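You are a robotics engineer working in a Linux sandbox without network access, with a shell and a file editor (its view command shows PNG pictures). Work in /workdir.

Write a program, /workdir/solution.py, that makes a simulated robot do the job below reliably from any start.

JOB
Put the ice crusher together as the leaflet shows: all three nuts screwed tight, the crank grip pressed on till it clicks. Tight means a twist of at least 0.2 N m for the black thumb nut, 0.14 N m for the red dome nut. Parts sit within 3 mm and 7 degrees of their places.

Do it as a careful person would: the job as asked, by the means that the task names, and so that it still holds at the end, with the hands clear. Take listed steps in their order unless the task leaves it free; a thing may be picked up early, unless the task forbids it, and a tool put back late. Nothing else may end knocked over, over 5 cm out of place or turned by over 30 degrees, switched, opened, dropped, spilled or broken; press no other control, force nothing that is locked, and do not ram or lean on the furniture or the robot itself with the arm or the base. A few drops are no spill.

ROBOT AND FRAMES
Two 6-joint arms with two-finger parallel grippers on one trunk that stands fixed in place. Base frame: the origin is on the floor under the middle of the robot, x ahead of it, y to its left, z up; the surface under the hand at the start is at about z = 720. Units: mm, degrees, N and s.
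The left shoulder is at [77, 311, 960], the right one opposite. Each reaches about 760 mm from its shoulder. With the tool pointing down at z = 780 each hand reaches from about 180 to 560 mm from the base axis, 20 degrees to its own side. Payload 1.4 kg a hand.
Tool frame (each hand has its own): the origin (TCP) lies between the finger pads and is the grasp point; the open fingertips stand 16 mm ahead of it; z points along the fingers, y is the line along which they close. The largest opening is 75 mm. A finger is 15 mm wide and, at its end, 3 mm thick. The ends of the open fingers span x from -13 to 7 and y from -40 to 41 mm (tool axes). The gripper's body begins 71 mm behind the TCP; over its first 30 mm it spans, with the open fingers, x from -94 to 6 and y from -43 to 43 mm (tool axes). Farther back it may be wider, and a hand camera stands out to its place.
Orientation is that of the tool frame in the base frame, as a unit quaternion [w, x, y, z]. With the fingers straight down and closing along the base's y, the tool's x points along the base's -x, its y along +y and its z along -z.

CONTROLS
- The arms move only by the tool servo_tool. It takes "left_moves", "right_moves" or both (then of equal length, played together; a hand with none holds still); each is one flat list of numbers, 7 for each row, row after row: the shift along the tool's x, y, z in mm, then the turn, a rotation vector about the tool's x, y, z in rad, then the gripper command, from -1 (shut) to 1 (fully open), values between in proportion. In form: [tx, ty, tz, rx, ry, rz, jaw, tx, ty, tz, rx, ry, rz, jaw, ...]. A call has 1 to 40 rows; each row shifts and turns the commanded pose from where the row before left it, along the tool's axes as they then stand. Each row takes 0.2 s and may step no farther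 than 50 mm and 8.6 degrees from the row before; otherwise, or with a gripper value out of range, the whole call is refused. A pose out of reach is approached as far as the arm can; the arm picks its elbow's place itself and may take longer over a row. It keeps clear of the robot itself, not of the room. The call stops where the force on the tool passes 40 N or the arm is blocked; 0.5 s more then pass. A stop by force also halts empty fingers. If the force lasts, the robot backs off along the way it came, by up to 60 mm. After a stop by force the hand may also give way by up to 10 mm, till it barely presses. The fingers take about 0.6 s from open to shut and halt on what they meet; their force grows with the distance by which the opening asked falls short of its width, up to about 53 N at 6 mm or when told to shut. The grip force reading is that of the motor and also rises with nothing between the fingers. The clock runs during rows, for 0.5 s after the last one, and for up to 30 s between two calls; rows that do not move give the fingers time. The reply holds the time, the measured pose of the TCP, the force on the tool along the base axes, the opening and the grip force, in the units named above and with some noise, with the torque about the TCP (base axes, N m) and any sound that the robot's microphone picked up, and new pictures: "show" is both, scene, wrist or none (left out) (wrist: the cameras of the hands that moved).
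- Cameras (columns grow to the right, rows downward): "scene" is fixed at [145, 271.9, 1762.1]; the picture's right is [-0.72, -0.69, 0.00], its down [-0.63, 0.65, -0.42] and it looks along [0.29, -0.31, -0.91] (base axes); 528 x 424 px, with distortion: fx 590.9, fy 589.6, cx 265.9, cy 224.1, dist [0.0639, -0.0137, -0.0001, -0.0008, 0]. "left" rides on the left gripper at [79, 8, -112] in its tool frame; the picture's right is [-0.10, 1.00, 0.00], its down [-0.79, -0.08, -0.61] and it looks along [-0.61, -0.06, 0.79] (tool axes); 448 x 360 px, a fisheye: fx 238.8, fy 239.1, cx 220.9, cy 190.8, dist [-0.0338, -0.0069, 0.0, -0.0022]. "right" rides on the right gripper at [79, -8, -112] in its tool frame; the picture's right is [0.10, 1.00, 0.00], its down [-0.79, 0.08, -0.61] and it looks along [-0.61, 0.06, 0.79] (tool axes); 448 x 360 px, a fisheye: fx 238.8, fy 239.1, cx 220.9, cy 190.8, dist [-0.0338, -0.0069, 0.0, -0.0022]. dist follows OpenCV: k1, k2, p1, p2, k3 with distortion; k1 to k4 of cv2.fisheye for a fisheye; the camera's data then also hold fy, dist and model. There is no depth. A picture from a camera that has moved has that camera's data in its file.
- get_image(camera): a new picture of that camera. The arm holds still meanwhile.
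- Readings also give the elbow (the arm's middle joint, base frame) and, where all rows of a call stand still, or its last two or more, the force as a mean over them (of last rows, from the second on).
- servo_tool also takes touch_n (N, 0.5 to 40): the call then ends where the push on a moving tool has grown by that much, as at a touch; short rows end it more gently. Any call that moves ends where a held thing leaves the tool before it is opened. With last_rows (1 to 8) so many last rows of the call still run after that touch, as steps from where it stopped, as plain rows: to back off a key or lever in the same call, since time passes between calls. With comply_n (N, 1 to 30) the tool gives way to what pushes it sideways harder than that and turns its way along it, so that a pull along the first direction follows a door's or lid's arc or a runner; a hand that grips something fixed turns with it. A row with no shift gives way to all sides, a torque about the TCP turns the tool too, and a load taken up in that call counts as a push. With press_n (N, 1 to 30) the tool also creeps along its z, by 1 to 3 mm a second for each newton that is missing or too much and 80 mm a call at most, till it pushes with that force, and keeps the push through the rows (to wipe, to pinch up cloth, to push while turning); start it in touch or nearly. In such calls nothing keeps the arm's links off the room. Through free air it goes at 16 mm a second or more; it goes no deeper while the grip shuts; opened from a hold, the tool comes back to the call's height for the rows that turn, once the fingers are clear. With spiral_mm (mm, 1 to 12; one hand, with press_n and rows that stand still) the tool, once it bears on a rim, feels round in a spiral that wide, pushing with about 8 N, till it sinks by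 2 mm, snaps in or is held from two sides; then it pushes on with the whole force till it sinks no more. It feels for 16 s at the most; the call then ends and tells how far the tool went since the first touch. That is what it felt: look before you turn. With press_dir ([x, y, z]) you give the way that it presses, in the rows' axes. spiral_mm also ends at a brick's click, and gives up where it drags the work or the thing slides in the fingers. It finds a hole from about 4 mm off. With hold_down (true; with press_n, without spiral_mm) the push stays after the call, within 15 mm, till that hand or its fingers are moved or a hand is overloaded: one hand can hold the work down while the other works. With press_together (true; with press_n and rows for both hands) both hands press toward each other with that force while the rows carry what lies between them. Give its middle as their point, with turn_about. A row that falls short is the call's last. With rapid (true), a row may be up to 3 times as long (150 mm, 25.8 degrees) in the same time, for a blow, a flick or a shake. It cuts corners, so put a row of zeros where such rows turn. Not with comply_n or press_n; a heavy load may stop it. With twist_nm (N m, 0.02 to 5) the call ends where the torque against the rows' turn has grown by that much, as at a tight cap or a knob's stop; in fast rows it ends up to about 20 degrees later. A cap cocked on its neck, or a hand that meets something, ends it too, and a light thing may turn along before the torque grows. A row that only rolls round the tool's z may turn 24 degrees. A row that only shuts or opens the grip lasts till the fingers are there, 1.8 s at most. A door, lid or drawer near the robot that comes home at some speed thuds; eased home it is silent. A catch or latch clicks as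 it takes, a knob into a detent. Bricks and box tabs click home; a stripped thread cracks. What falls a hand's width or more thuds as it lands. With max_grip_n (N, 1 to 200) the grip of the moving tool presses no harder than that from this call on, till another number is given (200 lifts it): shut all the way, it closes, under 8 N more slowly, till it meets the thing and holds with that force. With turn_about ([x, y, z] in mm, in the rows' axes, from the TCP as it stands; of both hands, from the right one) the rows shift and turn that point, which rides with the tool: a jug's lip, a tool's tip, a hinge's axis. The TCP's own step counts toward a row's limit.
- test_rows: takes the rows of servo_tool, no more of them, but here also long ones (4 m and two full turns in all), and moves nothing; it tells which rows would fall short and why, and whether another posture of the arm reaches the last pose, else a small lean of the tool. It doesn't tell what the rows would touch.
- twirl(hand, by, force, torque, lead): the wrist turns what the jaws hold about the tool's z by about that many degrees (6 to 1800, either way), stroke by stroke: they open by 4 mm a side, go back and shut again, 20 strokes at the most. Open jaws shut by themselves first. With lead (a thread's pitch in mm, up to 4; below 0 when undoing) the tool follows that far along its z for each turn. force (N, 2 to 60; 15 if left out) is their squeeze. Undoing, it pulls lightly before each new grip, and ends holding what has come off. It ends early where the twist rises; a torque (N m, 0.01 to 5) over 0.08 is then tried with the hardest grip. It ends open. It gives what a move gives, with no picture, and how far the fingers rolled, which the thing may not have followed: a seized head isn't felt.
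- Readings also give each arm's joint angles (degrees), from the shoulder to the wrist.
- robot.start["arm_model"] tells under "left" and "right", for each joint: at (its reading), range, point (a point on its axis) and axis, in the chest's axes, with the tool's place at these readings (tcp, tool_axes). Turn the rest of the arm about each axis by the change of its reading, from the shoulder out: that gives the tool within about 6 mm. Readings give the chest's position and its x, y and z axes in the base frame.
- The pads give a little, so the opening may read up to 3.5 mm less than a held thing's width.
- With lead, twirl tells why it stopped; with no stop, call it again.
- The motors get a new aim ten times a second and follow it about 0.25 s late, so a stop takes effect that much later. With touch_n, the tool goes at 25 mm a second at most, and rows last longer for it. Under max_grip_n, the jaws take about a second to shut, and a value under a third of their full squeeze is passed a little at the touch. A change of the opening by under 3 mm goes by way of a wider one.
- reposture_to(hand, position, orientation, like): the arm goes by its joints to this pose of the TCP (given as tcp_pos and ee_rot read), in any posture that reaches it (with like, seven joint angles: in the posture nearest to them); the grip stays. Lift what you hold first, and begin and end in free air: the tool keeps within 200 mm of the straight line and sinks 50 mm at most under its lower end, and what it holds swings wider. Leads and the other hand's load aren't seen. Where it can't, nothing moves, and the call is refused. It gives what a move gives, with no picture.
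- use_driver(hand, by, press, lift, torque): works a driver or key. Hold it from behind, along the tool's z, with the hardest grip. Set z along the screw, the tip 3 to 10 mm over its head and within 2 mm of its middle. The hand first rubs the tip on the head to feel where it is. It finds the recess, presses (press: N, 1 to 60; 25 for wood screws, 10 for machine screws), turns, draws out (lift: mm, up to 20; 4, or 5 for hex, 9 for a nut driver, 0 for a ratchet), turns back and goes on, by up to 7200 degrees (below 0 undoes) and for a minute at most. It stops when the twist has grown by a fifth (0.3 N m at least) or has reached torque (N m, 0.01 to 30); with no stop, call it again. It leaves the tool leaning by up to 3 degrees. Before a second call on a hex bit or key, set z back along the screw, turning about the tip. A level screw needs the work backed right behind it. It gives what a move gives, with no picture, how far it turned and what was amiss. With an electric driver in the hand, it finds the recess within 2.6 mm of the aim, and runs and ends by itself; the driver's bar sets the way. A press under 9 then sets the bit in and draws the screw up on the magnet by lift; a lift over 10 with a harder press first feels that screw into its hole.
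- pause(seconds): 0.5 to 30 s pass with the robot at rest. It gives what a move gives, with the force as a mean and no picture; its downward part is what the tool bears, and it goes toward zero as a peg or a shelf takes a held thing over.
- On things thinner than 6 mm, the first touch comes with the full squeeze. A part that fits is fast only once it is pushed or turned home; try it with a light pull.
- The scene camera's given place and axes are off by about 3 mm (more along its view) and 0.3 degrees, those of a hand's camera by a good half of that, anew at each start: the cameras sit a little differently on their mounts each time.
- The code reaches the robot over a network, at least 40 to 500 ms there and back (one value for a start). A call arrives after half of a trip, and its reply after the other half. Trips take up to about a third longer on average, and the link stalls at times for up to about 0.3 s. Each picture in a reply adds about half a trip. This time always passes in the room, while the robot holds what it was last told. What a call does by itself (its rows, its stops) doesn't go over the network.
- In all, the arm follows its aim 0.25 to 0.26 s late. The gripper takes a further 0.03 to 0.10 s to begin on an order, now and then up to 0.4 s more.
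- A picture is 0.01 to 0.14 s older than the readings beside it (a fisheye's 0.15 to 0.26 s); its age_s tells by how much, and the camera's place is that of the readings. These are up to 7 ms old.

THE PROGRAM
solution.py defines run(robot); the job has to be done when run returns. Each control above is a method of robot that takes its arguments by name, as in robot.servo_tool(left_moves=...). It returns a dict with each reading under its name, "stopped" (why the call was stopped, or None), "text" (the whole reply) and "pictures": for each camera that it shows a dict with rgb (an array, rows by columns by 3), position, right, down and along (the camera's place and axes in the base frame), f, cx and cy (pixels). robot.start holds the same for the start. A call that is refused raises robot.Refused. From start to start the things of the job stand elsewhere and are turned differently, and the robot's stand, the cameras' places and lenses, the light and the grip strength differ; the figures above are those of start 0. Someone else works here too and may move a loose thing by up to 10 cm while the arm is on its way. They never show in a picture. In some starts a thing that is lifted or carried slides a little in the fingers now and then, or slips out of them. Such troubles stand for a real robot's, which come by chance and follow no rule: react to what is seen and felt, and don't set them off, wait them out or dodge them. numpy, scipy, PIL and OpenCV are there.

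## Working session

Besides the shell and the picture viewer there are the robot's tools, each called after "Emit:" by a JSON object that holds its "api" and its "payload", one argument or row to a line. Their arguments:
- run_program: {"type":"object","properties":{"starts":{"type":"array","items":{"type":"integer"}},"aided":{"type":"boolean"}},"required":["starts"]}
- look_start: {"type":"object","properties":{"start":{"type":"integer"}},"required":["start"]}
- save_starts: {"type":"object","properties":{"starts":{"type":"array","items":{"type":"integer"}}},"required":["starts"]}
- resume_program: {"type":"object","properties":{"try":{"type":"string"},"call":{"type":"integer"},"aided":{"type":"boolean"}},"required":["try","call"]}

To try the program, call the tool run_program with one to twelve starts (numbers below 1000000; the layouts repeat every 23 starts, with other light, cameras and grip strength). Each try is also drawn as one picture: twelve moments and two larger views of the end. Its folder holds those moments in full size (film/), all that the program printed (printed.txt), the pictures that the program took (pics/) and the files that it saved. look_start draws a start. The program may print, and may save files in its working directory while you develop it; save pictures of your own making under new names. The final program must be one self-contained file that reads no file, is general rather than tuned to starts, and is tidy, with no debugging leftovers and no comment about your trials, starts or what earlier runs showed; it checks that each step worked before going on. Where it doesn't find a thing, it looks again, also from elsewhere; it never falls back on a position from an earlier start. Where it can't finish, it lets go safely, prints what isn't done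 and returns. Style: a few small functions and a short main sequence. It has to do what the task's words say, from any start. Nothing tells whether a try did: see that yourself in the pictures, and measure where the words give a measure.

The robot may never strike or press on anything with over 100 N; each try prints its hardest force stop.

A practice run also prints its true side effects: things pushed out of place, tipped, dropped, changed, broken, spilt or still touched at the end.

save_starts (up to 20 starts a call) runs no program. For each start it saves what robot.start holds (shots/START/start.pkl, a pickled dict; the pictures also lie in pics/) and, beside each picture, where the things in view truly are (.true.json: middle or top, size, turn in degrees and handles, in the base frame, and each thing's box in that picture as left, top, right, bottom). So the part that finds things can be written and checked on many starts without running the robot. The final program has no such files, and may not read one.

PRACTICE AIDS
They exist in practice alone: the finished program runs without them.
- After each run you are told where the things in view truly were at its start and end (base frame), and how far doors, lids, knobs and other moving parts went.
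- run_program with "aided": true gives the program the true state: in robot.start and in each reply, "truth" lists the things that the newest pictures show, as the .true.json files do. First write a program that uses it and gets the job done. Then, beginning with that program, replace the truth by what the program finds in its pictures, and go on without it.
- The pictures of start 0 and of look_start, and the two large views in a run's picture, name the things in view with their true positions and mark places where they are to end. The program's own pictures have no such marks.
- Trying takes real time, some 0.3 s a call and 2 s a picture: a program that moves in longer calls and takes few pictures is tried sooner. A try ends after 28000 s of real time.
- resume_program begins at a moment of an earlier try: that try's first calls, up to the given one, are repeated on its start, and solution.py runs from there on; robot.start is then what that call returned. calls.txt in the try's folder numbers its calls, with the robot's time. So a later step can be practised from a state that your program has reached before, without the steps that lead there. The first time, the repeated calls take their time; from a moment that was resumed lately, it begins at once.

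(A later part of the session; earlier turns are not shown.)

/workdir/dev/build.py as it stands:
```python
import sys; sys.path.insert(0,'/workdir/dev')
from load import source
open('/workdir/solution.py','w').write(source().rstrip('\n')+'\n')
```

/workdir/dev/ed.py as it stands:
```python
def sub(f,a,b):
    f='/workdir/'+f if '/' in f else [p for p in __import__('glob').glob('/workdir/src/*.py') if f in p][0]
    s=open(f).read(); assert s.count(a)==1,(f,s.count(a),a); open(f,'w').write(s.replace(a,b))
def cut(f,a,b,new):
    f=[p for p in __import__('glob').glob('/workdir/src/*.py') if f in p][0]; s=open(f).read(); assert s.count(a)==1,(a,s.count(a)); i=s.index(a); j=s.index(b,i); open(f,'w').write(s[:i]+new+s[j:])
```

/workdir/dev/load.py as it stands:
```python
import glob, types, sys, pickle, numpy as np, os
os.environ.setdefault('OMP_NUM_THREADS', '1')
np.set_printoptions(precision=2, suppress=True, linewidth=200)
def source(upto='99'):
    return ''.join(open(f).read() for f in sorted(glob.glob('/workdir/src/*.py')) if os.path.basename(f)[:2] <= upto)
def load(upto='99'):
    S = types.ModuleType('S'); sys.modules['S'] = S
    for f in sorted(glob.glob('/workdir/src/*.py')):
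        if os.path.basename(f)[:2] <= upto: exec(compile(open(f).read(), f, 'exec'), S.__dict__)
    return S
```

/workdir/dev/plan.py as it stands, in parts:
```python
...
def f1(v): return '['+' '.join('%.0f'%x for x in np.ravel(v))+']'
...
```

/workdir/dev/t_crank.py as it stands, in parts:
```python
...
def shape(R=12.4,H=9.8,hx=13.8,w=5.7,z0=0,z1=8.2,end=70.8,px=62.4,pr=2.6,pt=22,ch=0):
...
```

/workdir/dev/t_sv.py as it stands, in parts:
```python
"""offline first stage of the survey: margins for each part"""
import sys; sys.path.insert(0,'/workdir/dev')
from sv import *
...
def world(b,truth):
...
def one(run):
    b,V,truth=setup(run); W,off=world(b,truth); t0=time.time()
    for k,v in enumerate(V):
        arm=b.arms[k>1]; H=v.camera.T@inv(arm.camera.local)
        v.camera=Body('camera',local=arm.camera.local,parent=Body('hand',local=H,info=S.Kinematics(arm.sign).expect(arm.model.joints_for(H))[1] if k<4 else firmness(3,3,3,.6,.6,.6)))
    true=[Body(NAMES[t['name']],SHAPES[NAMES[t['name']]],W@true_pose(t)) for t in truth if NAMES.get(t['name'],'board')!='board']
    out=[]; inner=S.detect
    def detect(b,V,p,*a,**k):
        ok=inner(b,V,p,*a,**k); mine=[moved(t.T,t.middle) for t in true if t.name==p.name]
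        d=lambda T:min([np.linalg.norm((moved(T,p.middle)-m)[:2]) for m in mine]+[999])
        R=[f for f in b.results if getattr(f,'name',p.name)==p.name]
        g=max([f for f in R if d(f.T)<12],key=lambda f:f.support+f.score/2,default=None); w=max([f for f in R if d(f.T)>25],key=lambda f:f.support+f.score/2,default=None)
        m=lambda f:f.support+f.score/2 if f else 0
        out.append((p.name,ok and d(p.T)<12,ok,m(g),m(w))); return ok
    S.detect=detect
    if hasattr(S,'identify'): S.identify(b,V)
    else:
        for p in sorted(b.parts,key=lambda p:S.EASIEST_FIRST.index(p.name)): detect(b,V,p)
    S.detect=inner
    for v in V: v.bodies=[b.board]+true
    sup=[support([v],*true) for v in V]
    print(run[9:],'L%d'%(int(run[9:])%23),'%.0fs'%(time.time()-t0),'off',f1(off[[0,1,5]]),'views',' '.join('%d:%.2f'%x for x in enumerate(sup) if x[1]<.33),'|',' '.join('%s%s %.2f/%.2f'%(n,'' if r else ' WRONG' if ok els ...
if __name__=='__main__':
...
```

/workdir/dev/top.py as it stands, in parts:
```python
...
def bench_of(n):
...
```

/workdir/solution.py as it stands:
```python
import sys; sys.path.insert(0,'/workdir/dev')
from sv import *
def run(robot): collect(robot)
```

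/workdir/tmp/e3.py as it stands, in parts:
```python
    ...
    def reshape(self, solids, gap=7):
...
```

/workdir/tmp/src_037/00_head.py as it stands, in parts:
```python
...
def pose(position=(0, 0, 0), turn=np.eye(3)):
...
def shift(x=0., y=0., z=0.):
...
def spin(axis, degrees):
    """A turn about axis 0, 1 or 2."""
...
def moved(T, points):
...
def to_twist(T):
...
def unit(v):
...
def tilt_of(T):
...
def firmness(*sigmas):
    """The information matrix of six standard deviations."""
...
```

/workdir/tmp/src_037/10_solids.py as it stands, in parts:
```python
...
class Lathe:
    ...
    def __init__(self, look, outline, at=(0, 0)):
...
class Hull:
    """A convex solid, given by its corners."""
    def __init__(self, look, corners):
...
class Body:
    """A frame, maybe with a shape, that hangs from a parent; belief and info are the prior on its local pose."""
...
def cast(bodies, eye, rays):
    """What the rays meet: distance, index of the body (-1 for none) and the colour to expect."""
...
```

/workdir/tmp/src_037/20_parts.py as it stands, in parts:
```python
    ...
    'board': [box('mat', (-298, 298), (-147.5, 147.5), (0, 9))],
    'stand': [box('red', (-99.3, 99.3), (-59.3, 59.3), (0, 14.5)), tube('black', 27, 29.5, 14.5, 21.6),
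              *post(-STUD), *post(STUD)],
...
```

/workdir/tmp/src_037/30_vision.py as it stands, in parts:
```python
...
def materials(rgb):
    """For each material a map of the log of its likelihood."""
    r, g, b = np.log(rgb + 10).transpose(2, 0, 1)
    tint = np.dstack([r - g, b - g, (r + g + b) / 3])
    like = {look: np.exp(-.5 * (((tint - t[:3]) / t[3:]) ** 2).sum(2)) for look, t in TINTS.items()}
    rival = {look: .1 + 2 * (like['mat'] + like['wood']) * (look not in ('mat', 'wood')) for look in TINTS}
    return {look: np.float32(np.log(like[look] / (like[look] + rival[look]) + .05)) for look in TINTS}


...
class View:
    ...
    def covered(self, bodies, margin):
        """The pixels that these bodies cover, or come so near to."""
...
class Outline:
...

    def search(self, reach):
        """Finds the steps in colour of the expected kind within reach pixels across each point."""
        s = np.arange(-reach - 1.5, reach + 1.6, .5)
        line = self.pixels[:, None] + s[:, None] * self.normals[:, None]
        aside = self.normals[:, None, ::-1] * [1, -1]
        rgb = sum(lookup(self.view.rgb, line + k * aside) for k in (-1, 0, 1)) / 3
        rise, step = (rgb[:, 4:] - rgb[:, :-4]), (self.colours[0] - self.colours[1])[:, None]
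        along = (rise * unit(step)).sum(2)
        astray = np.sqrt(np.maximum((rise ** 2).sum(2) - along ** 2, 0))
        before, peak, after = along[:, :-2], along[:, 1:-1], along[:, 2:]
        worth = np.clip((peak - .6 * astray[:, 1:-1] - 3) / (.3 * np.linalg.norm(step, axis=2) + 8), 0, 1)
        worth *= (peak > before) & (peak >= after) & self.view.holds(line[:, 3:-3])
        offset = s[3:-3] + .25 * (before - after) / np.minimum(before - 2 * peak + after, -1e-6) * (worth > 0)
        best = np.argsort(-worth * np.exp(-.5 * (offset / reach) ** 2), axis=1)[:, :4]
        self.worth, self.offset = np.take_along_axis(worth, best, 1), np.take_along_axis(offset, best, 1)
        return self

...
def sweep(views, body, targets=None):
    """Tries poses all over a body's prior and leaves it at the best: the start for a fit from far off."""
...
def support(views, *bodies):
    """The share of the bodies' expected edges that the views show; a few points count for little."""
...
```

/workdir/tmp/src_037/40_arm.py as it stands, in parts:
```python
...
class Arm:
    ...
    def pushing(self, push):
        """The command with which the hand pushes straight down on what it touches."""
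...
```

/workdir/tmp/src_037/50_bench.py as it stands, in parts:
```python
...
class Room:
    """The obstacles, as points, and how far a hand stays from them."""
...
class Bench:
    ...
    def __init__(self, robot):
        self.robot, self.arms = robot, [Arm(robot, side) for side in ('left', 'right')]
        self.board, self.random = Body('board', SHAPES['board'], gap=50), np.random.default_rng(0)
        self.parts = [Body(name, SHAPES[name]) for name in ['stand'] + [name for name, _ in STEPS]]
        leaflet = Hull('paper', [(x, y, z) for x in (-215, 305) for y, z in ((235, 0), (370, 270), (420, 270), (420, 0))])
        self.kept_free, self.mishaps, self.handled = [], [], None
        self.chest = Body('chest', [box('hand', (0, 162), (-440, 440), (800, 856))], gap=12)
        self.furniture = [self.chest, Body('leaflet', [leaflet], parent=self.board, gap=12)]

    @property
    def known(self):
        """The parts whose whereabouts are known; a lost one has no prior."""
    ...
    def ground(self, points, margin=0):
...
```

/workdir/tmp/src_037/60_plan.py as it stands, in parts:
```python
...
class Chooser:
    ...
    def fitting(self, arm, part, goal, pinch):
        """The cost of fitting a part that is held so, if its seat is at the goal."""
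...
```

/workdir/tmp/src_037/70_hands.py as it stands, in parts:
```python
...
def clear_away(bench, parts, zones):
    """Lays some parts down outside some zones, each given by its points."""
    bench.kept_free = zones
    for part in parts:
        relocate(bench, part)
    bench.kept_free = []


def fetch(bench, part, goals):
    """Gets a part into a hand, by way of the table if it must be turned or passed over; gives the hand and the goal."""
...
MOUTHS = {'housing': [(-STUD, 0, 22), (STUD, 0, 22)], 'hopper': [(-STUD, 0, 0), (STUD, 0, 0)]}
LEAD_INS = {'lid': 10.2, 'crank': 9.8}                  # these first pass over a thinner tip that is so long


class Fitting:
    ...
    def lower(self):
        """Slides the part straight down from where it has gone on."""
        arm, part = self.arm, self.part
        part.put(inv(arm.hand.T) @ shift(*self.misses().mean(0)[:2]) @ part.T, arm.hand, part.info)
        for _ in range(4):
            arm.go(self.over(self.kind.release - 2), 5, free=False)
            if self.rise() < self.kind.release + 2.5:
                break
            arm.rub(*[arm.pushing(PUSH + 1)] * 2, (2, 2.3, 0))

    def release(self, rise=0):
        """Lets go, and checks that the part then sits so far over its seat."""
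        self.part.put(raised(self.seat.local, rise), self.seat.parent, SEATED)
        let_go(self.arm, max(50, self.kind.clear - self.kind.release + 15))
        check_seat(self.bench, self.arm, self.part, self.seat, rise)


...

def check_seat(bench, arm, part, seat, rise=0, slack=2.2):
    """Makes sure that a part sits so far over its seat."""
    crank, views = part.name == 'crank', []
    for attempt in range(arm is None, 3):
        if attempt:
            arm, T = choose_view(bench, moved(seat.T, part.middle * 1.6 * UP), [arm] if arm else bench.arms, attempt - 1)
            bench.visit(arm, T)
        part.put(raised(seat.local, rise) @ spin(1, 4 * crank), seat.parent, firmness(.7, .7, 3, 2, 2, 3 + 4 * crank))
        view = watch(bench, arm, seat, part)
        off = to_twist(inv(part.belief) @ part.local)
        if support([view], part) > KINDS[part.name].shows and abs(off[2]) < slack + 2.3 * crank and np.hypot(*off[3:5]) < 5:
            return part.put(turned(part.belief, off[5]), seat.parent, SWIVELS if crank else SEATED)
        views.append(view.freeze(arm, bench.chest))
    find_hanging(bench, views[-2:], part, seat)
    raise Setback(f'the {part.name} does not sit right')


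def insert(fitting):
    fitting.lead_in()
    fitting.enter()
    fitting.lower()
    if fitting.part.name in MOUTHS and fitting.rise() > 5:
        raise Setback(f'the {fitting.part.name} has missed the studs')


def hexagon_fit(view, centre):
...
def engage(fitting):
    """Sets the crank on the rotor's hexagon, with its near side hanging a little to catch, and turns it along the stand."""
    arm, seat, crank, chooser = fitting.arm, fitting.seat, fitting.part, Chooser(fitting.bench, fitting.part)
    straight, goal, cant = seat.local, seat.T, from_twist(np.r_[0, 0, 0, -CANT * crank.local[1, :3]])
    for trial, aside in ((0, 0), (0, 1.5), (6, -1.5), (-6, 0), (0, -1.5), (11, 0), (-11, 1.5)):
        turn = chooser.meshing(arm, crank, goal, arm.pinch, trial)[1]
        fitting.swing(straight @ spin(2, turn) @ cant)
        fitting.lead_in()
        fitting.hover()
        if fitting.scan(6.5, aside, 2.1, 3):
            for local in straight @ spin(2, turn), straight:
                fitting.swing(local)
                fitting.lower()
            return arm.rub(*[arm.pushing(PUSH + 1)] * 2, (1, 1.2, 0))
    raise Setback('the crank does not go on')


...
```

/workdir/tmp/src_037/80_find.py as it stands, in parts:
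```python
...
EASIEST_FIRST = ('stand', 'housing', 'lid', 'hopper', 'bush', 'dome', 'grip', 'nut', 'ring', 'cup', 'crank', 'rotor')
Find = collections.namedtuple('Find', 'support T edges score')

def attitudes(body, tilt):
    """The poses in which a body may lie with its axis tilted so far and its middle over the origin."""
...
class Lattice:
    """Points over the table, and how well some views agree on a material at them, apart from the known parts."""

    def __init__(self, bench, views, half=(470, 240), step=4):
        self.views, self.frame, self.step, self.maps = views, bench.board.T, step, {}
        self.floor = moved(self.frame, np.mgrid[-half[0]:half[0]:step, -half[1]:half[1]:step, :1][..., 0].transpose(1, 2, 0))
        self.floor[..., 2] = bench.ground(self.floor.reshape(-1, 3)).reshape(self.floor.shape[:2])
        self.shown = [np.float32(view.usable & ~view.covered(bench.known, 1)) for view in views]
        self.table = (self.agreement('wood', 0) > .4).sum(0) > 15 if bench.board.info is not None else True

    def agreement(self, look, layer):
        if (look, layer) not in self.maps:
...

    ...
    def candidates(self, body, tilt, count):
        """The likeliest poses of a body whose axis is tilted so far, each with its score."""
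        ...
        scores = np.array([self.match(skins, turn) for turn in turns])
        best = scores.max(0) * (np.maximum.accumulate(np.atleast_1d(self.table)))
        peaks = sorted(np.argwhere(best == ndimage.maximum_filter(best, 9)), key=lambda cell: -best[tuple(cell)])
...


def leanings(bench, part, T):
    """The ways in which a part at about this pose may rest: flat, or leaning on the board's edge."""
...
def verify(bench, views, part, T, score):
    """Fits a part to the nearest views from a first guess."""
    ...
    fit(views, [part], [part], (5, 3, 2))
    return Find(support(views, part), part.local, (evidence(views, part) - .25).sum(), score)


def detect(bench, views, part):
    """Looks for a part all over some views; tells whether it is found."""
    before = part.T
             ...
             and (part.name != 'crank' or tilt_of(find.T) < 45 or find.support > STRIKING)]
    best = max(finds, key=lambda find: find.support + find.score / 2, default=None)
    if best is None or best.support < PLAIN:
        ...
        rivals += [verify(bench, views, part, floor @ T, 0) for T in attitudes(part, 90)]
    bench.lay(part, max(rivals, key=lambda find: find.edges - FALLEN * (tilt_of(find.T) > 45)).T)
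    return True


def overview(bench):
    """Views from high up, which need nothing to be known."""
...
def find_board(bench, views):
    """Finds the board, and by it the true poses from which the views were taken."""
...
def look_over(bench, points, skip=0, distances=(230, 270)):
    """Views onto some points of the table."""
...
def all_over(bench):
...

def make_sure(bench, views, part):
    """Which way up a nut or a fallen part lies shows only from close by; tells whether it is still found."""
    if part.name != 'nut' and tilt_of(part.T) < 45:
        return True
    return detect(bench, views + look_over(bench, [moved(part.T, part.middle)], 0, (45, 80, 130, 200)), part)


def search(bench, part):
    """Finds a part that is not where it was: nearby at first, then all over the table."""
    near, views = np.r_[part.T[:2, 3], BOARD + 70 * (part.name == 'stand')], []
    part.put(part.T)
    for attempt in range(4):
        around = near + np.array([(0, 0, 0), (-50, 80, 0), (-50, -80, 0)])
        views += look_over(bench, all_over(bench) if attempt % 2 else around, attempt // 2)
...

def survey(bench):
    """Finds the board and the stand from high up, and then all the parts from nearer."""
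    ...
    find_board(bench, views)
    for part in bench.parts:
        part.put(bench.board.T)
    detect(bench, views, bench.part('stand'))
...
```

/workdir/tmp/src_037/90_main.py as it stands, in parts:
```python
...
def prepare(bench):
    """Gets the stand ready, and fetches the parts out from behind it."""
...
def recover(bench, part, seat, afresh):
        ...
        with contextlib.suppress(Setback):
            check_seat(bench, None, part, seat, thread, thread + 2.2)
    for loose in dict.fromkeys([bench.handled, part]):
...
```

View /workdir/tmp/m.png

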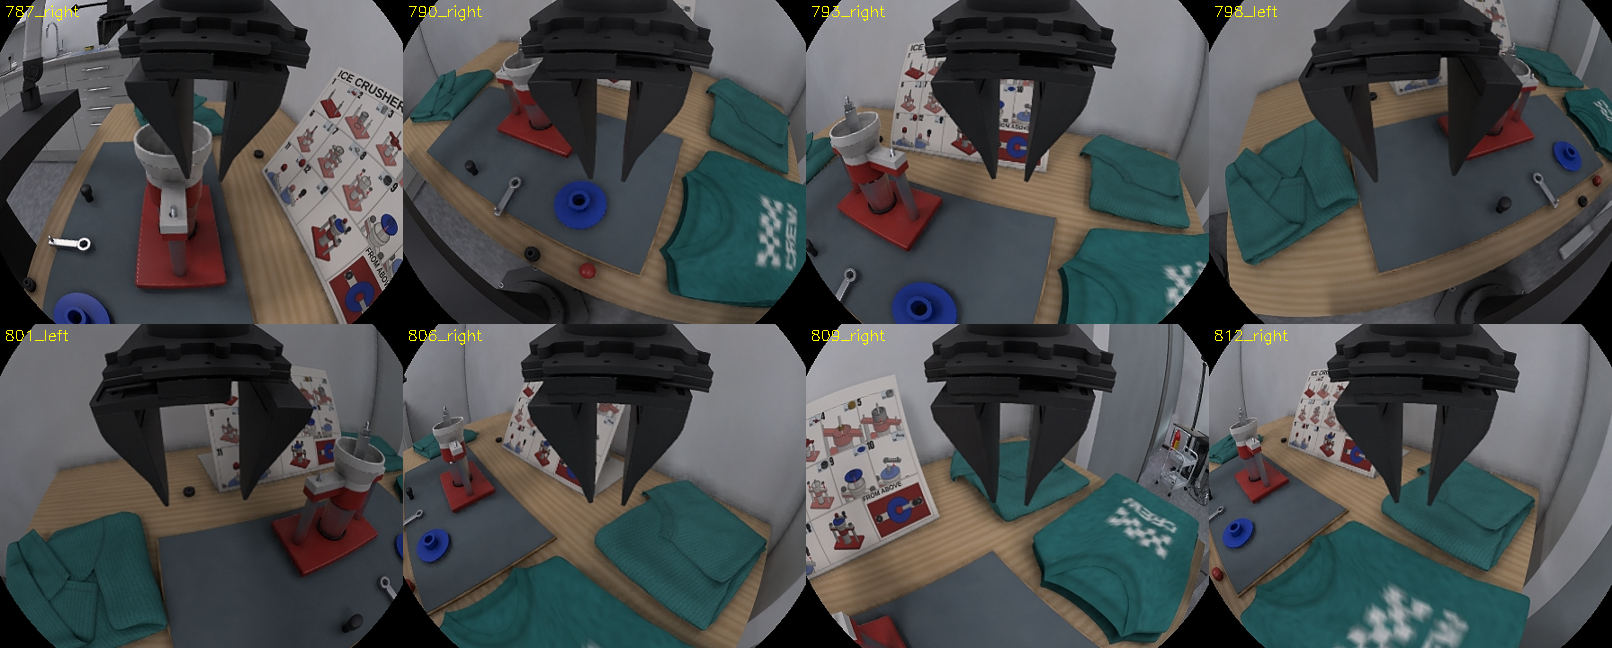

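```bash
cd /workdir; cat > tmp/e.py <<'EOF'
import sys; sys.path.insert(0,'/workdir/dev')
from ed import *
sub('30_',"tint = np.dstack([r - g, b - g, (r + g + b) / 3])","tint = np.dstack([r - g, b - g, np.maximum((r + g + b) / 3, 3.5)])")
sub('20_',"    'stand': [box('red', (-99.3","    'leaflet': [Hull('paper', [(x, y, z) for x in (-210, 210) for y, z in ((-96, 0), (38, 265), (60, 0))])],\n    'stand': [box('red', (-99.3")
sub('50_',"""        leaflet = Hull('paper', [(x, y, z) for x in (-215, 305) for y, z in ((235, 0), (370, 270), (420, 270), (420, 0))])
""","")
sub('50_',"""        self.furniture = [self.chest, Body('leaflet', [leaflet], parent=self.board, gap=12)]
""","""        self.leaflet = Body('leaflet', SHAPES['leaflet'], shift(y=330), self.board, gap=8)
        self.furniture = [self.chest, self.leaflet]
""")
cut('80_',"    def __init__(self, bench, views, half=","    def agreement(",'''    def __init__(self, bench, views, half=(500, 340), step=4):
        self.views, self.frame, self.step, self.maps = views, bench.board.T, step, {}
        self.floor = moved(self.frame, np.mgrid[-half[0]:half[0]:step, -half[1]:half[1]:step, :1][..., 0].transpose(1, 2, 0))
        self.floor[..., 2] = bench.ground(self.floor.reshape(-1, 3)).reshape(self.floor.shape[:2])
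        things, above = [*bench.known, bench.leaflet] if bench.board.info is not None else [], moved(self.frame, 9000 * UP)
        self.shown = [np.float32(view.usable & ~view.covered(things, 1)) for view in views]
        under = cast(things, above, unit(self.floor - above).reshape(-1, 3))[1].reshape(self.floor.shape[:2]) >= 0
        self.free = ~ndimage.binary_fill_holes(under)
        if things:
            self.free &= np.maximum.accumulate((self.agreement('wood', 0) > .4).sum(0) > 15)

''')
sub('80_',"best = scores.max(0) * (np.maximum.accumulate(np.atleast_1d(self.table)))","best = scores.max(0) * self.free")
cut('80_',"def detect(bench, views, part):","    best = max(finds, key",'''def sightings(bench, lattice, body):
    """The likeliest finds of a body, whichever way up, where nothing else is."""
    guesses = [guess for tilt in (0, *FALLS.get(body.name, ())) for guess in lattice.candidates(body, tilt, 3 if tilt else 7)]
    least = .35 * max(score for score, _ in guesses)
    finds = [verify(bench, lattice.views, body, trial, score)
             for score, T in guesses if score >= least for trial in leanings(bench, body, T)]
    taken = cKDTree(Room(bench, body).points)
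    return [find for find in finds if np.mean(taken.query(moved(find.T, body.skin))[0] < 4) < .2
            and (body.name != 'crank' or tilt_of(find.T) < 45 or find.support > STRIKING)]


def detect(bench, views, part):
    """Looks for a part all over some views; tells whether it is found."""
    before = part.T
    part.put(before)
    lattice = Lattice(bench, views)
    finds = sightings(bench, lattice, part)
''')
cut('80_',"def survey(bench):","    for part in parts:\n        if part not in",'''def realign(bench, views):
    """The board's edges alone may leave a view astray along them: measures its pose again by all that is known."""
    for view in views:
        hand, finds, view.bodies = view.camera.parent, [], [bench.board, *bench.known]
        for start in (hand.local, hand.belief):
            hand.local = start
            sweep([view], hand)
            fit([view], [hand], None, (6, 3, 2))
            finds.append((support([view], *view.bodies), hand.local))
        hand.local = max(finds, key=lambda find: find[0])[1]


def find_leaflet(bench, views):
    """It stands somewhere behind the board, and the hands must keep off it."""
    leaflet, finds = bench.leaflet, []
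    for view in views:
        view.bodies = [*bench.known, leaflet]
    for x in range(-150, 151, 50):
        leaflet.put(shift(x, 340), bench.board, firmness(20, 20, .05, .05, .05, 5))
        sweep(views, leaflet, [leaflet])
        fit(views, [leaflet], [leaflet], (6, 3, 2))
        finds.append((support(views, leaflet), leaflet.local))
    leaflet.put(max(finds, key=lambda find: find[0])[1], bench.board)


def identify(bench, views):
    """Finds all the parts in some views."""
    realign(bench, views)
    find_leaflet(bench, views)
    for part in sorted(bench.parts, key=lambda part: EASIEST_FIRST.index(part.name)):
        detect(bench, views, part)
        if part.name == 'hopper':
            realign(bench, views)


def survey(bench):
    """Finds the board and the stand from high up, and then all the parts from nearer."""
    views = overview(bench)
    find_board(bench, views)
    for part in bench.parts:
        part.put(bench.board.T)
    detect(bench, views, bench.part('stand'))
    views += look_over(bench, all_over(bench))
    identify(bench, views)
''')
sub('80_',"    for part in parts:\n        if part not in","    for part in bench.parts:\n        if part not in")
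sub('dev/t_sv.py',"    print(run[9:],","""    tl=next((t for t in truth if t['name']=='leaflet'),None); lf=f1(to_twist(inv(W@shift(*tl['centre'][:2],720)@spin(2,tl['yaw']))@b.leaflet.T)[[0,1,5]])+' %.2f'%support(V,b.leaflet) if tl else '?'
    print(run[9:],'leaf',lf,""")
sub('dev/t_sv.py',"t0=time.time()\n","t0=time.time()\n    b.leaflet=Body('leaflet',SHAPES['leaflet'],shift(y=330),b.board,gap=8); b.furniture=[b.chest,b.leaflet]\n")
EOF
python3 tmp/e.py; time python3 dev/t_sv.py
```

```text
1020 leaf [0.3 4.3 -0.8] 0.65 L8 29s off [-7.3 -3.3 0.2] views  | 
54 leaf [-0.1 4.3 -0.9] 0.68 L8 29s off [-8.9 -4.0 -0.1] views  | 
1012 leaf [0.0 5.9 0.4] 0.77 L0 29s off [1.5 0.3 0.5] views  | bush LOST 0.19/0.26
1013 leaf [0.3 6.6 -0.0] 0.79 L1 31s off [0.3 1.3 -0.2] views  | 
1014 leaf ? L2 27s off [-0.2 2.9 -0.4] views  | 
1015 leaf [0.9 5.9 0.2] 0.82 L3 28s off [-3.5 -2.8 -0.7] views  | 
1016 leaf [0.7 5.6 -0.2] 0.74 L4 26s off [0.8 -1.0 0.4] views  | 
1017 leaf ? L5 30s off [2.1 2.9 0.2] views  | 
1018 leaf [-1.0 5.0 -0.5] 0.79 L6 30s off [2.7 -4.0 -0.4] views  | 
1019 leaf [-0.6 4.0 -0.4] 0.78 L7 31s off [2.2 -3.6 -0.9] views  | 
1021 leaf [1.1 5.4 0.0] 0.76 L9 29s off [-1.0 1.7 -0.5] views  | 
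1022 leaf [0.3 6.6 -0.4] 0.81 L10 28s off [-0.6 3.7 0.7] views  | 
1023 leaf [-1.2 7.8 0.3] 0.74 L11 32s off [3.5 -4.2 -0.6] views  | 
1024 leaf [1.1 6.5 -0.1] 0.78 L12 28s off [0.2 2.2 0.5] views  | 
real	3m29.493s
user	6m51.605s
sys	0m0.487s
```

```bash
cd /workdir; cat > tmp/t.py <<'EOF'
import sys; sys.path.insert(0,'/workdir/dev')
import t_sv
from t_sv import *
def identify(b,V):
    S.realign(b,V); S.find_leaflet(b,V)
    for n in ('housing','lid','hopper'): S.detect(b,V,b.part(n))
    S.realign(b,V); L=S.Lattice(b,V); F={n:S.sightings(b,L,Body(n,SHAPES[n])) for n in('nut','grip')}; W,_=world(b,b.more['truth']); s=''
    for t in b.more['truth']:
        g=NAMES.get(t['name'])
        if g in F:
            c=moved(W,np.array(t['centre'])); s+=' | '+g
            for n in (g,{'nut':'grip','grip':'nut'}[g]):
                R=[f for f in F[n] if np.linalg.norm((moved(f.T,MID[n]*UP)-c)[:2])<15]; s+=' %.2f/%.0f'%(max([f.support for f in R]+[0]),max([f.edges for f in R]+[0]))
    sys.stderr.write(s+'\n')
S.identify=identify
import multiprocessing,glob
runs=sorted(p.split('/')[-2] for p in glob.glob('/workdir/runs/*/ck_sv.pkl')); cv2.setNumThreads(0)
with multiprocessing.Pool(2) as P: P.map(one,runs,1)
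EOF
time python3 tmp/t.py >/dev/null
```

```text
 | nut 0.41/10 0.25/0 | nut 0.60/29 0.35/5 | grip 0.34/4 0.00/0
 | nut 0.64/36 0.29/0 | nut 0.51/21 0.42/10 | grip 0.36/5 0.00/0
 | nut 0.36/5 0.21/0 | nut 0.43/14 0.28/0 | grip 0.31/2 0.30/0
 | nut 0.71/44 0.38/8 | nut 0.86/59 0.46/16 | grip 0.56/21 0.36/5
 | nut 0.54/26 0.43/13 | nut 0.64/45 0.36/7 | grip 0.40/8 0.39/8
 | nut 0.78/52 0.32/2 | nut 0.49/22 0.34/4 | grip 0.73/35 0.35/5
 | nut 0.53/24 0.17/0 | nut 0.39/10 0.22/0 | grip 0.43/9 0.30/0
 | nut 0.68/35 0.33/3 | nut 0.35/6 0.23/0 | grip 0.76/39 0.26/0
 | nut 0.38/9 0.30/1 | nut 0.60/32 0.27/0 | grip 0.40/10 0.16/0
 | nut 0.57/31 0.32/2 | nut 0.30/0 0.20/0 | grip 0.47/14 0.29/0
 | nut 0.46/14 0.21/0 | nut 0.55/29 0.43/13 | grip 0.54/16 0.20/0
 | nut 0.44/17 0.40/8 | nut 0.49/17 0.27/0 | grip 0.68/27 0.40/9
 | nut 0.73/46 0.32/2 | nut 0.62/27 0.47/11 | grip 0.53/17 0.44/14
 | nut 0.53/28 0.36/6 | nut 0.49/20 0.31/1 | grip 0.58/24 0.38/8

real	1m28.599s
user	2m54.445s
sys	0m0.487s
```

```bash
cd /workdir; ls runs/037_start52/pics/*.png | sed 's/.*\///' | awk -F_ '$1>520 && $1<640' | tr '\n' ' '; echo; grep -h "check_seat.* lid" runs/03[345]_*/dev.txt | awk '{print $5,$8,$9,$10,$11,$12,$13}' | paste - - - -; python3 dev/pm.py 037_start52 $(ls runs/037_start52/pics/*.png | sed 's/.*\///' | awk -F_ '$1>545 && $1<600 {print $1}' | tr '\n' ' ') cols=5 z=1.5 crop=120,90,330,280
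```

```text
522_right.png 527_right.png 530_right.png 534_right.png 545_right.png 565_right.png 568_right.png 571_right.png 578_right.png 581_right.png 584_right.png 587_right.png 590_right.png 594_right.png 596_right.png 600_right.png 603_right.png 608_right.png 623_right.png 631_right.png 
l 0.46 d[0.1 0.2 -0.1 -0.3 -0.2	r 0.47 d[-0.1 0.9 0.3 0.2 0.2	l 0.43 d[0.9 -0.2 0.1 -0.6 0.5	l 0.44 d[1.0 -0.1 0.2 -0.2 0.5
l 0.58 d[0.1 -0.1 -0.6 -0.5 0.1	r 0.64 d[0.3 -0.1 -0.7 -0.1 0.3	l 0.47 d[0.7 -0.1 0.7 -0.2 0.5	r 0.56 d[0.2 0.7 14.5 3.8 1.1
r 0.18 d[0.0 0.4 8.7 -0.1 -0.2	r 0.35 d[0.6 0.2 13.2 1.8 -0.1	r 0.55 d[0.0 0.7 14.5 4.0 1.4	r 0.56 d[-0.4 0.4 14.0 3.9 1.9
r 0.14 d[0.0 0.2 7.5 -1.9 -3.8	r 0.17 d[-0.1 0.3 8.5 0.6 -1.3	r 0.54 d[-0.6 0.0 14.5 4.5 1.7	r 0.55 d[-0.5 0.2 14.8 4.8 1.4
r 0.61 d[-0.3 0.4 14.5 4.7 1.2	r 0.07 d[-0.1 0.1 7.4 -3.4 3.3	r 0.18 d[0.2 0.5 7.8 -1.4 -0.8	r 0.38 d[0.4 0.2 13.9 1.7 0.4
r 0.49 d[-0.1 0.7 14.1 2.8 1.5	r 0.60 d[-0.1 0.8 14.4 3.5 1.5	r 0.26 d[-0.5 0.5 12.0 0.6 -0.5	r 0.16 d[-0.0 0.1 6.1 -4.8 -0.2
r 0.61 d[-0.1 0.8 14.4 3.6 1.3	r 0.55 d[-0.1 0.9 14.7 3.2 1.6	r 0.59 d[-0.7 0.8 14.0 3.2 1.7	r 0.22 d[-0.6 -0.0 10.5 0.0 -1.0
r 0.17 d[0.1 0.4 7.7 -1.3 -0.9	r 0.55 d[-0.6 0.2 14.1 2.7 2.8	r 0.56 d[-0.2 0.7 14.8 3.0 2.8	r 0.27 d[0.3 0.4 11.9 0.2 -0.0
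r 0.22 d[-0.6 0.2 10.9 -0.3 -0.8	r 0.09 d[0.1 0.4 4.9 -2.5 0.3	r 0.33 d[0.3 0.4 13.3 0.7 0.3	r 0.64 d[0.5 -0.0 -0.3 -0.2 0.5
r 0.64 d[-0.3 0.9 -0.0 -1.0 -0.3	r 0.62 d[-0.6 0.5 -0.5 -0.4 -0.3	l 0.37 d[0.1 0.1 0.4 -0.7 0.0	l 0.35 d[0.8 0.3 0.7 -0.7 0.7
l 0.59 d[0.3 -0.2 -0.2 -0.2 0.2	l 0.50 d[0.9 -0.5 -0.0 -0.1 0.1	l 0.40 d[0.4 0.7 0.3 0.1 -0.3	l 0.48 d[0.6 -0.2 0.0 -0.3 -0.1
l 0.44 d[-0.1 0.6 -0.0 -0.5 0.4	r 0.58 d[-0.3 0.8 0.3 -0.5 -0.3	l 0.56 d[0.9 -0.8 0.0 0.1 0.1	l 0.56 d[-0.0 0.9 0.2 -0.5 -0.1
l 0.51 d[0.8 -0.4 -0.0 -0.3 0.1	l 0.55 d[0.5 -0.1 -0.3 -0.7 0.4		
```

View /workdir/tmp/m.png

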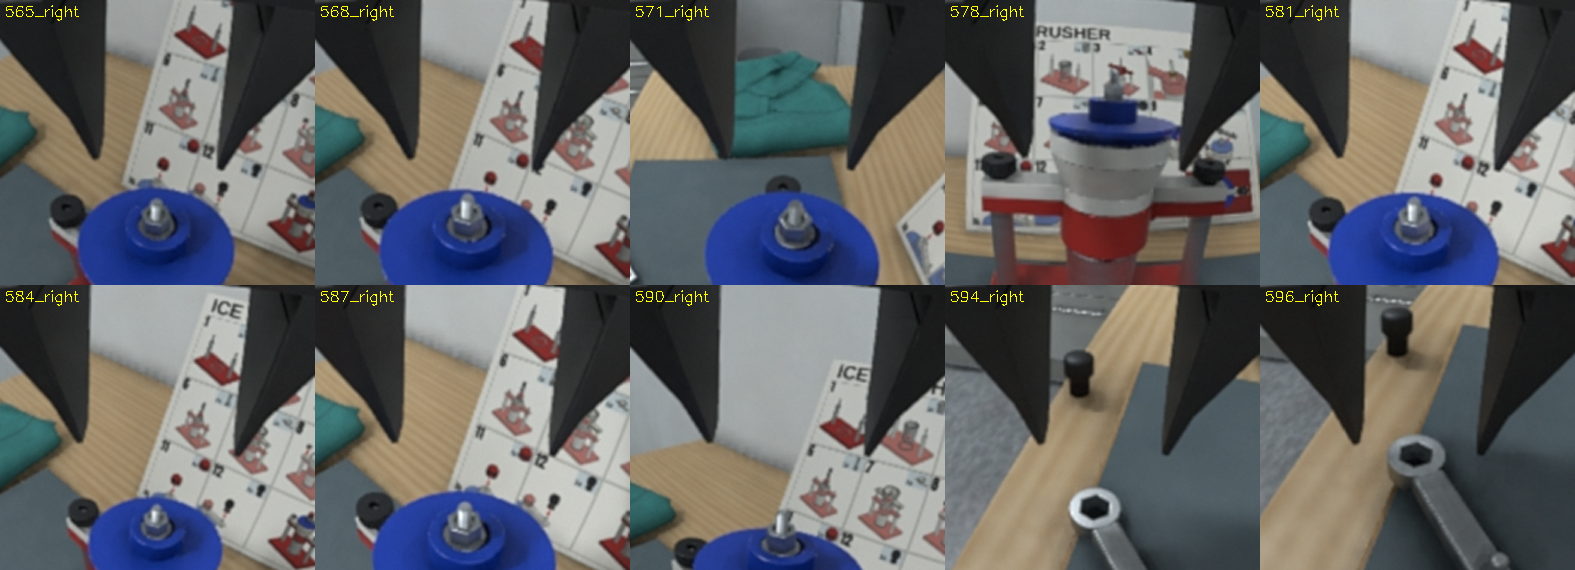

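```bash
cd /workdir; cat > tmp/e.py <<'EOF'
import sys; sys.path.insert(0,'/workdir/dev')
from ed import *
sub('70_',"""these first pass over a thinner tip that is so long
""","""these first pass over a thinner tip that is so long
SLACKS = {'lid': (1.3, 2.3), 'crank': (4.5, 5)}         # how high and how tilted a seated part may seem
""")
sub('70_','''def check_seat(bench, arm, part, seat, rise=0, slack=2.2):
    """Makes sure that a part sits so far over its seat."""
    crank, views = part.name == 'crank', []
''','''def check_seat(bench, arm, part, seat, rise=0, play=0):
    """Makes sure that a part sits so far over its seat, give or take some play."""
    crank, views, (slack, tilt) = part.name == 'crank', [], SLACKS.get(part.name, (2.2, 5))
''')
sub('70_',"abs(off[2]) < slack + 2.3 * crank and np.hypot(*off[3:5]) < 5:","abs(off[2]) < slack + play and np.hypot(*off[3:5]) < tilt:")
sub('90_',"thread, thread + 2.2)","thread, thread)")
sub('70_','''    def release(self, rise=0):''','''    def bed_in(self, *sways):
        """Pushes the part down while the wrist sways, so that it slips off any rim that it rests on."""
        self.arm.rub(*[self.arm.pushing(PUSH + 1)] * 2, (*sways, 0))

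    def release(self, rise=0):''')
sub('70_',"            arm.rub(*[arm.pushing(PUSH + 1)] * 2, (2, 2.3, 0))","            self.bed_in(2, 2.3)")
sub('70_',"return arm.rub(*[arm.pushing(PUSH + 1)] * 2, (1, 1.2, 0))","return fitting.bed_in(1, 1.2)")
sub('70_',"""    fitting.lower()
    if fitting.part.name in MOUTHS""","""    fitting.lower()
    if fitting.part.name == 'lid':
        fitting.bed_in(2, 2.3)
        fitting.bed_in(-2, 2.3)
    if fitting.part.name in MOUTHS""")
sub('80_',"Find = collections","LOOK_ALIKES = {'nut': 'grip', 'grip': 'nut'}\nFind = collections")
sub('80_',"'support T edges score'","'support T middle edges score'")
sub('80_',"part.local, (evidence","part.T, moved(part.T, part.middle), (evidence")
cut('80_',"def detect(bench, views, part):","    bench.lay(part, max(rivals",'''def detect(bench, views, part):
    """Looks for a part all over some views; tells whether it is found."""
    before, alike = part.T, LOOK_ALIKES.get(part.name)
    part.put(before)
    lattice = Lattice(bench, views)
    others = sightings(bench, lattice, Body(alike, SHAPES[alike])) if alike else []
    finds = [find for find in sightings(bench, lattice, part)
             if not any(other.support > find.support + .03 for other in beside(others, find))]
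    best = max(finds, key=lambda find: find.support + find.score / 2, default=None)
    if best is None or best.support < PLAIN:
        part.put(before)
        return False
    rivals = beside(finds, best)
    if part.radius < 25 and any(45 < tilt_of(find.T) < 135 and find.support > .7 * best.support for find in rivals):
        floor = shift(*best.middle[:2], bench.ground(best.middle[None])[0])
        rivals += [verify(bench, views, part, floor @ T, 0) for T in attitudes(part, 90)]
''')
sub('80_',"def detect(bench, views, part):",'''def beside(finds, other):
    return [find for find in finds if np.hypot(*(find.middle - other.middle)[:2]) < 12]


def detect(bench, views, part):''')
cut('80_',"def make_sure(","def search(",'''def make_sure(bench, views, part):
    """What a black part is, and which way up it or a fallen one lies, shows only from close by; tells whether it is found."""
    for _ in range(3):
        if part.name not in LOOK_ALIKES and tilt_of(part.T) < 45:
            break
        middle = moved(part.T, part.middle)
        views = views + look_over(bench, [middle], 0, (45, 80, 130, 200))
        if not detect(bench, views, part) or np.linalg.norm(moved(part.T, part.middle) - middle) < 25:
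            break
    return part in bench.known


''')
sub('80_',"""    for part in bench.parts:
        if part not in bench.known or not make_sure(bench, views, part):
            with contextlib.suppress(Setback):
                search(bench, part)""","""    for part in [part for part in bench.parts if part not in bench.known or not make_sure(bench, views, part)]:
        with contextlib.suppress(Setback):
            search(bench, part)""")
EOF
python3 tmp/e.py; python3 dev/build.py; python3 dev/lint.py; time python3 dev/t_sv.py 038_start54 039_start1012 039_start1014 039_start1016; cat dev/plan.py
```

```text
unused [] ['rated']
long [] lines 2224
54 leaf [-0.1 4.3 -0.9] 0.68 L8 29s off [-8.9 -4.0 -0.1] views  | grip 0.93/0.81
1012 leaf [0.0 5.9 0.4] 0.77 L0 30s off [1.5 0.3 0.5] views  | bush LOST 0.19/0.26 grip 0.91/1.09
1014 leaf ? L2 26s off [-0.2 2.9 -0.4] views  | grip 0.96/0.89
1016 leaf [0.7 5.6 -0.2] 0.74 L4 27s off [0.8 -1.0 0.4] views  | grip 0.86/0.77
"""offline run of the planner over layouts"""
import sys; sys.path.insert(0,'/workdir/dev')
from top import *
def f1(v): return '['+' '.join('%.0f'%x for x in np.ravel(v))+']'
def fake_take(b,arm,p,G):
    print(' %s:%s%.0f J3 %.0f'%(p.name,arm.side[0],180-tilt_of(G),arm.model.joints_for(p.T@G)[2]),end=''); p.put(inv(G),arm.hand,FLAT); arm.load=p
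def fake_down(b,arm,T):
    p=arm.load; arm.hand.put(T); b.lay(p,settled(p,p.T)); arm.load=None; print(' DOWN',f1(p.T[:3,3]),'tilt %.0f'%tilt_of(p.T),end='')
def fake_drag(b,st,berth):
    a,G,T=choose_pull(b,st,berth); print(' DRAG',f1(st.T[:2,3]),'>',f1(T[:2,3]),'%.0f'%heading(T[:2,0]),a.side[0],round(180-tilt_of(G)),'z%.0f'%G[2,3],a.model.joints_for(st.T@G).round(),end=''); st.put(T,None,FLAT)
def fake_rake(b,p):
    plan=choose_rake(b,p)
    if not plan: raise Setback('no hand can take '+p.name)
    a,T,s=plan; print(' RAKE',p.name,a.side[0],a.model.joints_for(shift(*summit(p))@T).round(),end=''); b.lay(p,shift(*s*.8)@p.T)
S.take,S.set_down,S.drag,S.rake=fake_take,fake_down,fake_drag,fake_rake
S.search=lambda b,p: None
def go(n,spin_=0):
    b=bench_of(n); t0=time.process_time(); print('==',n,end='')
    for p in b.parts:
        if p.name not in WINGED: p.put(pose(p.T[:3,3],b.board.T[:3,:3]),None,FLAT)
    for t in truth_of(n):
        if t['tilt']>45:
            p=min(b.parts,key=lambda p:np.linalg.norm(p.T[:2,3]-t['centre'][:2])); b.lay(p,shift(*t['centre'])@spin(2,spin_ or {4:177,14:-66}.get(n,0))@spin(1,t['tilt'])@shift(z=-7.5))
    for name,x in STEPS:
        seat=Body('seat',local=shift(x,0,KINDS[name].seat),parent=b.part(KINDS[name].base))
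        p=min((p for p in b.parts if p.name==name and p.parent is None),key=lambda p:np.linalg.norm(p.T-seat.T))
        try:
            if name=='cup': S.prepare(b)
            turns=(0,180) if name in('housing','hopper','crank') else TURNS
            arm,goal=S.fetch(b,p,[pose(seat.T[:3,3],b.part('stand').T[:3,:3])@spin(2,a) for a in turns])
            print('/%.0f'%arm.model.joints_for(raised(goal,KINDS[name].entry)@inv(p.local))[2],end=''); arm.load=None
            seat.local=seat.local@spin(2,heading((inv(seat.T)@goal)[:2,0]))
        except Setback as e: print(' !!',e,end='')
        p.put(seat.local,seat.parent,SEATED)
        if name in TIGHT:
            s=choose_strokes(b,p,shift(*seat.T[:3,3])); print(' (%s%.0f %.0f)'%(s[0].side[0],180-tilt_of(s[1]),s[2]-s[3]) if s else ' !!NOSTROKE',end='')
    print(' cpu %.0f'%(time.process_time()-t0))
if __name__=='__main__':
    for n in sys.argv[1:]: go(int(n))
real	0m58.873s
user	1m53.999s
sys	0m0.348s
```

```bash
cd /workdir; cat dev/top.py | head -30; grep -H "Setback" runs/03[3457]_*/dev.txt runs/037_*/printed.txt | sed 's/runs\///; s/\/[a-z]*.txt:Setback://' | uniq -c | awk '{$1=$1};1' | cut -c1-90 | paste - - 
```

```text
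import sys; sys.path.insert(0,'/workdir/dev')
from harness import *
class Fake:
    class Refused(Exception): pass
    def __init__(s,n): s.start=pickle.load(open(f'/workdir/shots/{n}/start.pkl','rb')); s.n=0
def bench_of(n):
    b=Bench(Fake(n)); from_truth(b,n); return b
def top(b,text='',s=.62):
    im=np.full((500,500,3),235,np.uint8); P=lambda p: np.int32(np.c_[250-(p[:,1]-b.board.T[1,3]*.8)*s,500-(p[:,0]-20)*s])
    cv2.fillPoly(im,[cv2.convexHull(P(moved(b.board.T,b.board.skin)))],(190,180,170))
    for p in b.furniture+b.parts:
        for so in p.solids:
            cv2.fillPoly(im,[cv2.convexHull(P(moved(p.T,so.skin(4))))],LOOKS[so.look][0][::-1])
    for p in b.parts: cv2.putText(im,p.name,tuple(P(p.T[None,:3,3])[0]+[8,-8]),0,.4,(0,0,0),1)
    for y in (-300,300):
        for r in (520,600,680): cv2.circle(im,tuple(P(np.array([[60,y]]))[0]),int(r*s),(0,150,0),1)
    cv2.putText(im,str(text),(4,16),0,.6,(0,0,200),2); return im
if __name__=='__main__':
    viz.sheet([top(bench_of(int(n)),n) for n in sys.argv[1:]],3)
1 033_start11 the nut is not where it should be.	6 033_start11 the nut is nowhere to be seen.
7 033_start13 the grip does not click.	1 033_start20 the nut has slipped.
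1 033_start20 the fingers missed the lid.	1 033_start20 the crank has slipped out.
1 033_start20 the crank does not go on.	2 033_start20 the crank has slipped.
3 033_start20 the crank does not go on.	1 033_start21 the right arm fell short.
1 033_start21 the left arm fell short.	1 033_start21 the crank does not go on.
1 033_start23 the cup is not where it should be.	1 033_start23 the stand is not where it should be.
2 033_start23 the fingers missed the nut.	1 033_start23 the stand is not where it should be.
6 033_start23 the lid does not sit right.	1 033_start3 the right arm fell short.
1 033_start7 the right arm fell short.	1 033_start7 the hopper is not where it should be.
2 034_start1 dropped on purpose	3 034_start1 the crank is not where it should be
1 034_start1 the fingers missed the crank	1 034_start1 the crank is not where it should be
1 034_start1 dropped on purpose	1 034_start1 the rotor is nowhere to be seen
1 034_start1 the rotor is not where it should be	1 034_start1 dropped on purpose
4 034_start10 dropped on purpose	3 034_start10 the fingers missed the cup
2 034_start12 dropped on purpose	5 034_start12 no hand can take the crank
2 034_start12 dropped on purpose	2 034_start13 dropped on purpose
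2 034_start13 the crank is nowhere to be seen	1 034_start13 the crank is not where it should be
2 034_start13 the crank is nowhere to be seen	1 034_start17 dropped on purpose
1 034_start17 the crank is not where it should be	1 034_start17 dropped on purpose
4 034_start17 no hand can take the crank	1 034_start17 dropped on purpose
1 034_start17 the housing did not come up	1 034_start17 dropped on purpose
4 034_start18 dropped on purpose	2 034_start2 dropped on purpose
2 034_start2 the crank is not where it should be	1 034_start2 no hand can take the crank
2 034_start2 the fingers missed the crank	2 034_start2 dropped on purpose
1 034_start3 dropped on purpose	1 034_start3 the lid is not where it should be
2 034_start3 dropped on purpose	1 034_start3 the dome is not where it should be
1 034_start3 dropped on purpose	1 034_start3 the fingers missed the dome
4 034_start6 dropped on purpose	5 034_start6 no hand can take the housing
2 034_start7 dropped on purpose	2 034_start7 the fingers missed the crank
2 034_start7 no hand can take the crank	1 034_start7 the fingers missed the crank
1 034_start7 the fingers missed the grip	1 034_start7 the right arm fell short
2 034_start8 dropped on purpose	5 034_start8 no hand can take the crank
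2 034_start8 dropped on purpose	1 034_start8 the lid is nowhere to be seen
1 034_start8 the lid did not come up	1 034_start8 the lid is nowhere to be seen
1 034_start9 dropped on purpose	1 034_start9 the bush is not where it should be
1 034_start9 the fingers missed the bush	3 034_start9 the bush is not where it should be
1 034_start9 dropped on purpose	1 034_start9 the housing is not where it should be
2 034_start9 dropped on purpose	1 034_start9 the rotor is nowhere to be seen
1 035_start27 the lid is not where it should be.	2 035_start31 the fingers missed the nut.
1 035_start31 the hopper has missed the studs.	1 035_start31 the nut does not go on.
2 035_start32 the rotor is not where it should be.	1 035_start35 the cup has slipped out.
1 035_start37 the nut is not where it should be.	1 035_start38 the cup has slipped out.
1 035_start38 the rotor is not where it should be.	1 035_start38 the nut is not where it should be.
9 035_start38 no hand can take the crank.	1 035_start39 the fingers missed the crank.
1 037_start51 the nut is not where it should be.	8 037_start51 the nut is nowhere to be seen.
1 037_start52 the lid does not sit right.	1 037_start54 the rotor has slipped out.
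1 037_start54 the hopper has missed the studs.	1 037_start54 the nut is not where it should be.
8 037_start54 the fingers missed the nut.	1 037_start55 the ring is not where it should be.
```

```bash
cd /workdir; cat > dev/plan_moved.py <<'EOF'
"""offline: can the planner fetch a part that someone has moved?"""
import sys,io,contextlib; sys.path.insert(0,'/workdir/dev')
from plan import *
LEAF={0:(84,324,-1),1:(-79,356,6),3:(38,361,-2),4:(93,358,2),5:(40,340,0),6:(44,318,5),7:(22,325,-2),8:(26,349,-1),9:(106,333,10),10:(40,316,-1),11:(44,346,3),12:(94,353,1),17:(112,342,4),20:(33,370,0)}
def trial(n,count=5,seed=0):
    rng=np.random.default_rng(n+100*seed); b=bench_of(n); x,y,a=LEAF.get(n,(50,340,0)); b.leaflet.put(shift(x,y+5)@spin(2,a),b.board); res=''
    for p in b.parts:
        if p.name not in WINGED: p.put(pose(p.T[:3,3],b.board.T[:3,:3]),None,FLAT)
    with contextlib.redirect_stdout(io.StringIO()): S.prepare(b)
    state=[(p.local,p.parent,p.info) for p in b.parts]; done=0
    while done<count:
        for p,s in zip(b.parts,state): p.put(*s)
        for a in b.arms: a.load=None
        k=rng.integers(12)
        for p,(name,x) in list(zip(b.parts[1:],STEPS))[:k]: p.put(shift(x,0,KINDS[name].seat),b.part(KINDS[name].base),SEATED)
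        p=b.parts[k+1]; name,x=STEPS[k]; T0=p.T; tree=cKDTree(Room(b,p).points[Room(b,p).points[:,2]<790,:2])
        for _ in range(30):
            T=shift(*spin(2,rng.uniform(0,360))[:3,0]*rng.uniform(50,100))@T0; sk=moved(T,p.skin); u=moved(inv(b.board.T),sk)
            if tree.query(sk[:,:2])[0].min()>8 and u[:,1].min()>-205 and abs(u[:,0]).max()<max(330,abs(moved(inv(b.board.T),moved(T0,p.skin))[:,0]).max()) and np.ptp(b.ground(sk))==0: break
        else: continue
        b.lay(p,T); done+=1; out=io.StringIO(); seat=Body('seat',local=shift(x,0,KINDS[name].seat),parent=b.part(KINDS[name].base)); t0=time.time()
        try:
            with contextlib.redirect_stdout(out): S.fetch(b,p,[pose(seat.T[:3,3],b.part('stand').T[:3,:3])@spin(2,a) for a in ((0,180) if name in('housing','hopper','crank') else TURNS)])
            res+=' '+name+'+'*out.getvalue().count('DOWN')+'R'*out.getvalue().count('RAKE')
        except Setback as e: res+=' <<%s k%d at %s board %s stand %s: %s %s>>'%(name,k,f1(T[:2,3]),f1((inv(b.board.T)@T)[:2,3]),f1((inv(b.board.T)@b.part('stand').T)[:2,3]),e,out.getvalue()[:60])
    print(n,res,flush=True)
if __name__=='__main__':
    import multiprocessing; cv2.setNumThreads(0)
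    with multiprocessing.Pool(2) as P: P.starmap(trial,[(n,int(sys.argv[1]),int(sys.argv[2])) for n in range(23)],1)
EOF
time timeout 560 python3 dev/plan_moved.py 10 0
```

```text
1  hopper nut cup ring nut ring cup hopper nut ring
0  dome nut nut dome+ rotor dome grip bush dome bush
2  dome ring nut lid hopper dome nut cup grip bush
3  crank housing nut nut bush ring bush crank nut nut
5  lid crank housing grip ring crank lid bush nut housing
6  nut nut nut nut grip ring nut nut lid crank
4  lid grip bush nut lid grip housing housing dome grip+
7  grip nut+ housing cup nut crank grip dome lid+ rotor
8  lid ring cup hopper grip crank ring nut+ nut lid
9  hopper dome dome dome lid hopper bush nut ring crank
10  crank grip housing housing nut housing housing housing ring grip
11  housing housing nut crank nut dome cup dome lid housing
12  nut ring hopper nut ring cup lid bush grip hopper
13  dome dome crank grip dome ring nut ring rotor grip
14  housing crank bush bush crank housing nut lid housing bush
15  grip lid housing dome cup ring nut rotor lid crank
16  nut nut cup nut crank ring dome housing lid nut
18  dome rotor nut lid crank+ nut lid rotor lid nut
17  lid+ dome rotor nut rotor rotor dome rotor bush lid+
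20  dome nut hopper nut cup housing nut grip cup crank
19  nut+ bush nut dome crank ring ring hopper ring ring
21  crank nut bush crank crank bush dome nut crank nut
22  crank rotor housing grip rotor hopper dome rotor dome nut
real	4m8.501s
user	8m1.962s
sys	0m0.851s
```

```bash
cd /workdir; python3 dev/build.py; rm -rf __pycache__; cp solution.py tmp/solution_040.py; head -12 solution.py
```

```text
"""Puts the ice crusher together in the leaflet's order.

The motors' readings are some degrees off, so every pose that matters is measured: models of the parts are
fitted to the edges in the pictures, together with the cameras' own poses.  Units: mm, degrees, N.
"""
import collections
import contextlib
import copy
import itertools

import cv2
import numpy as np
```

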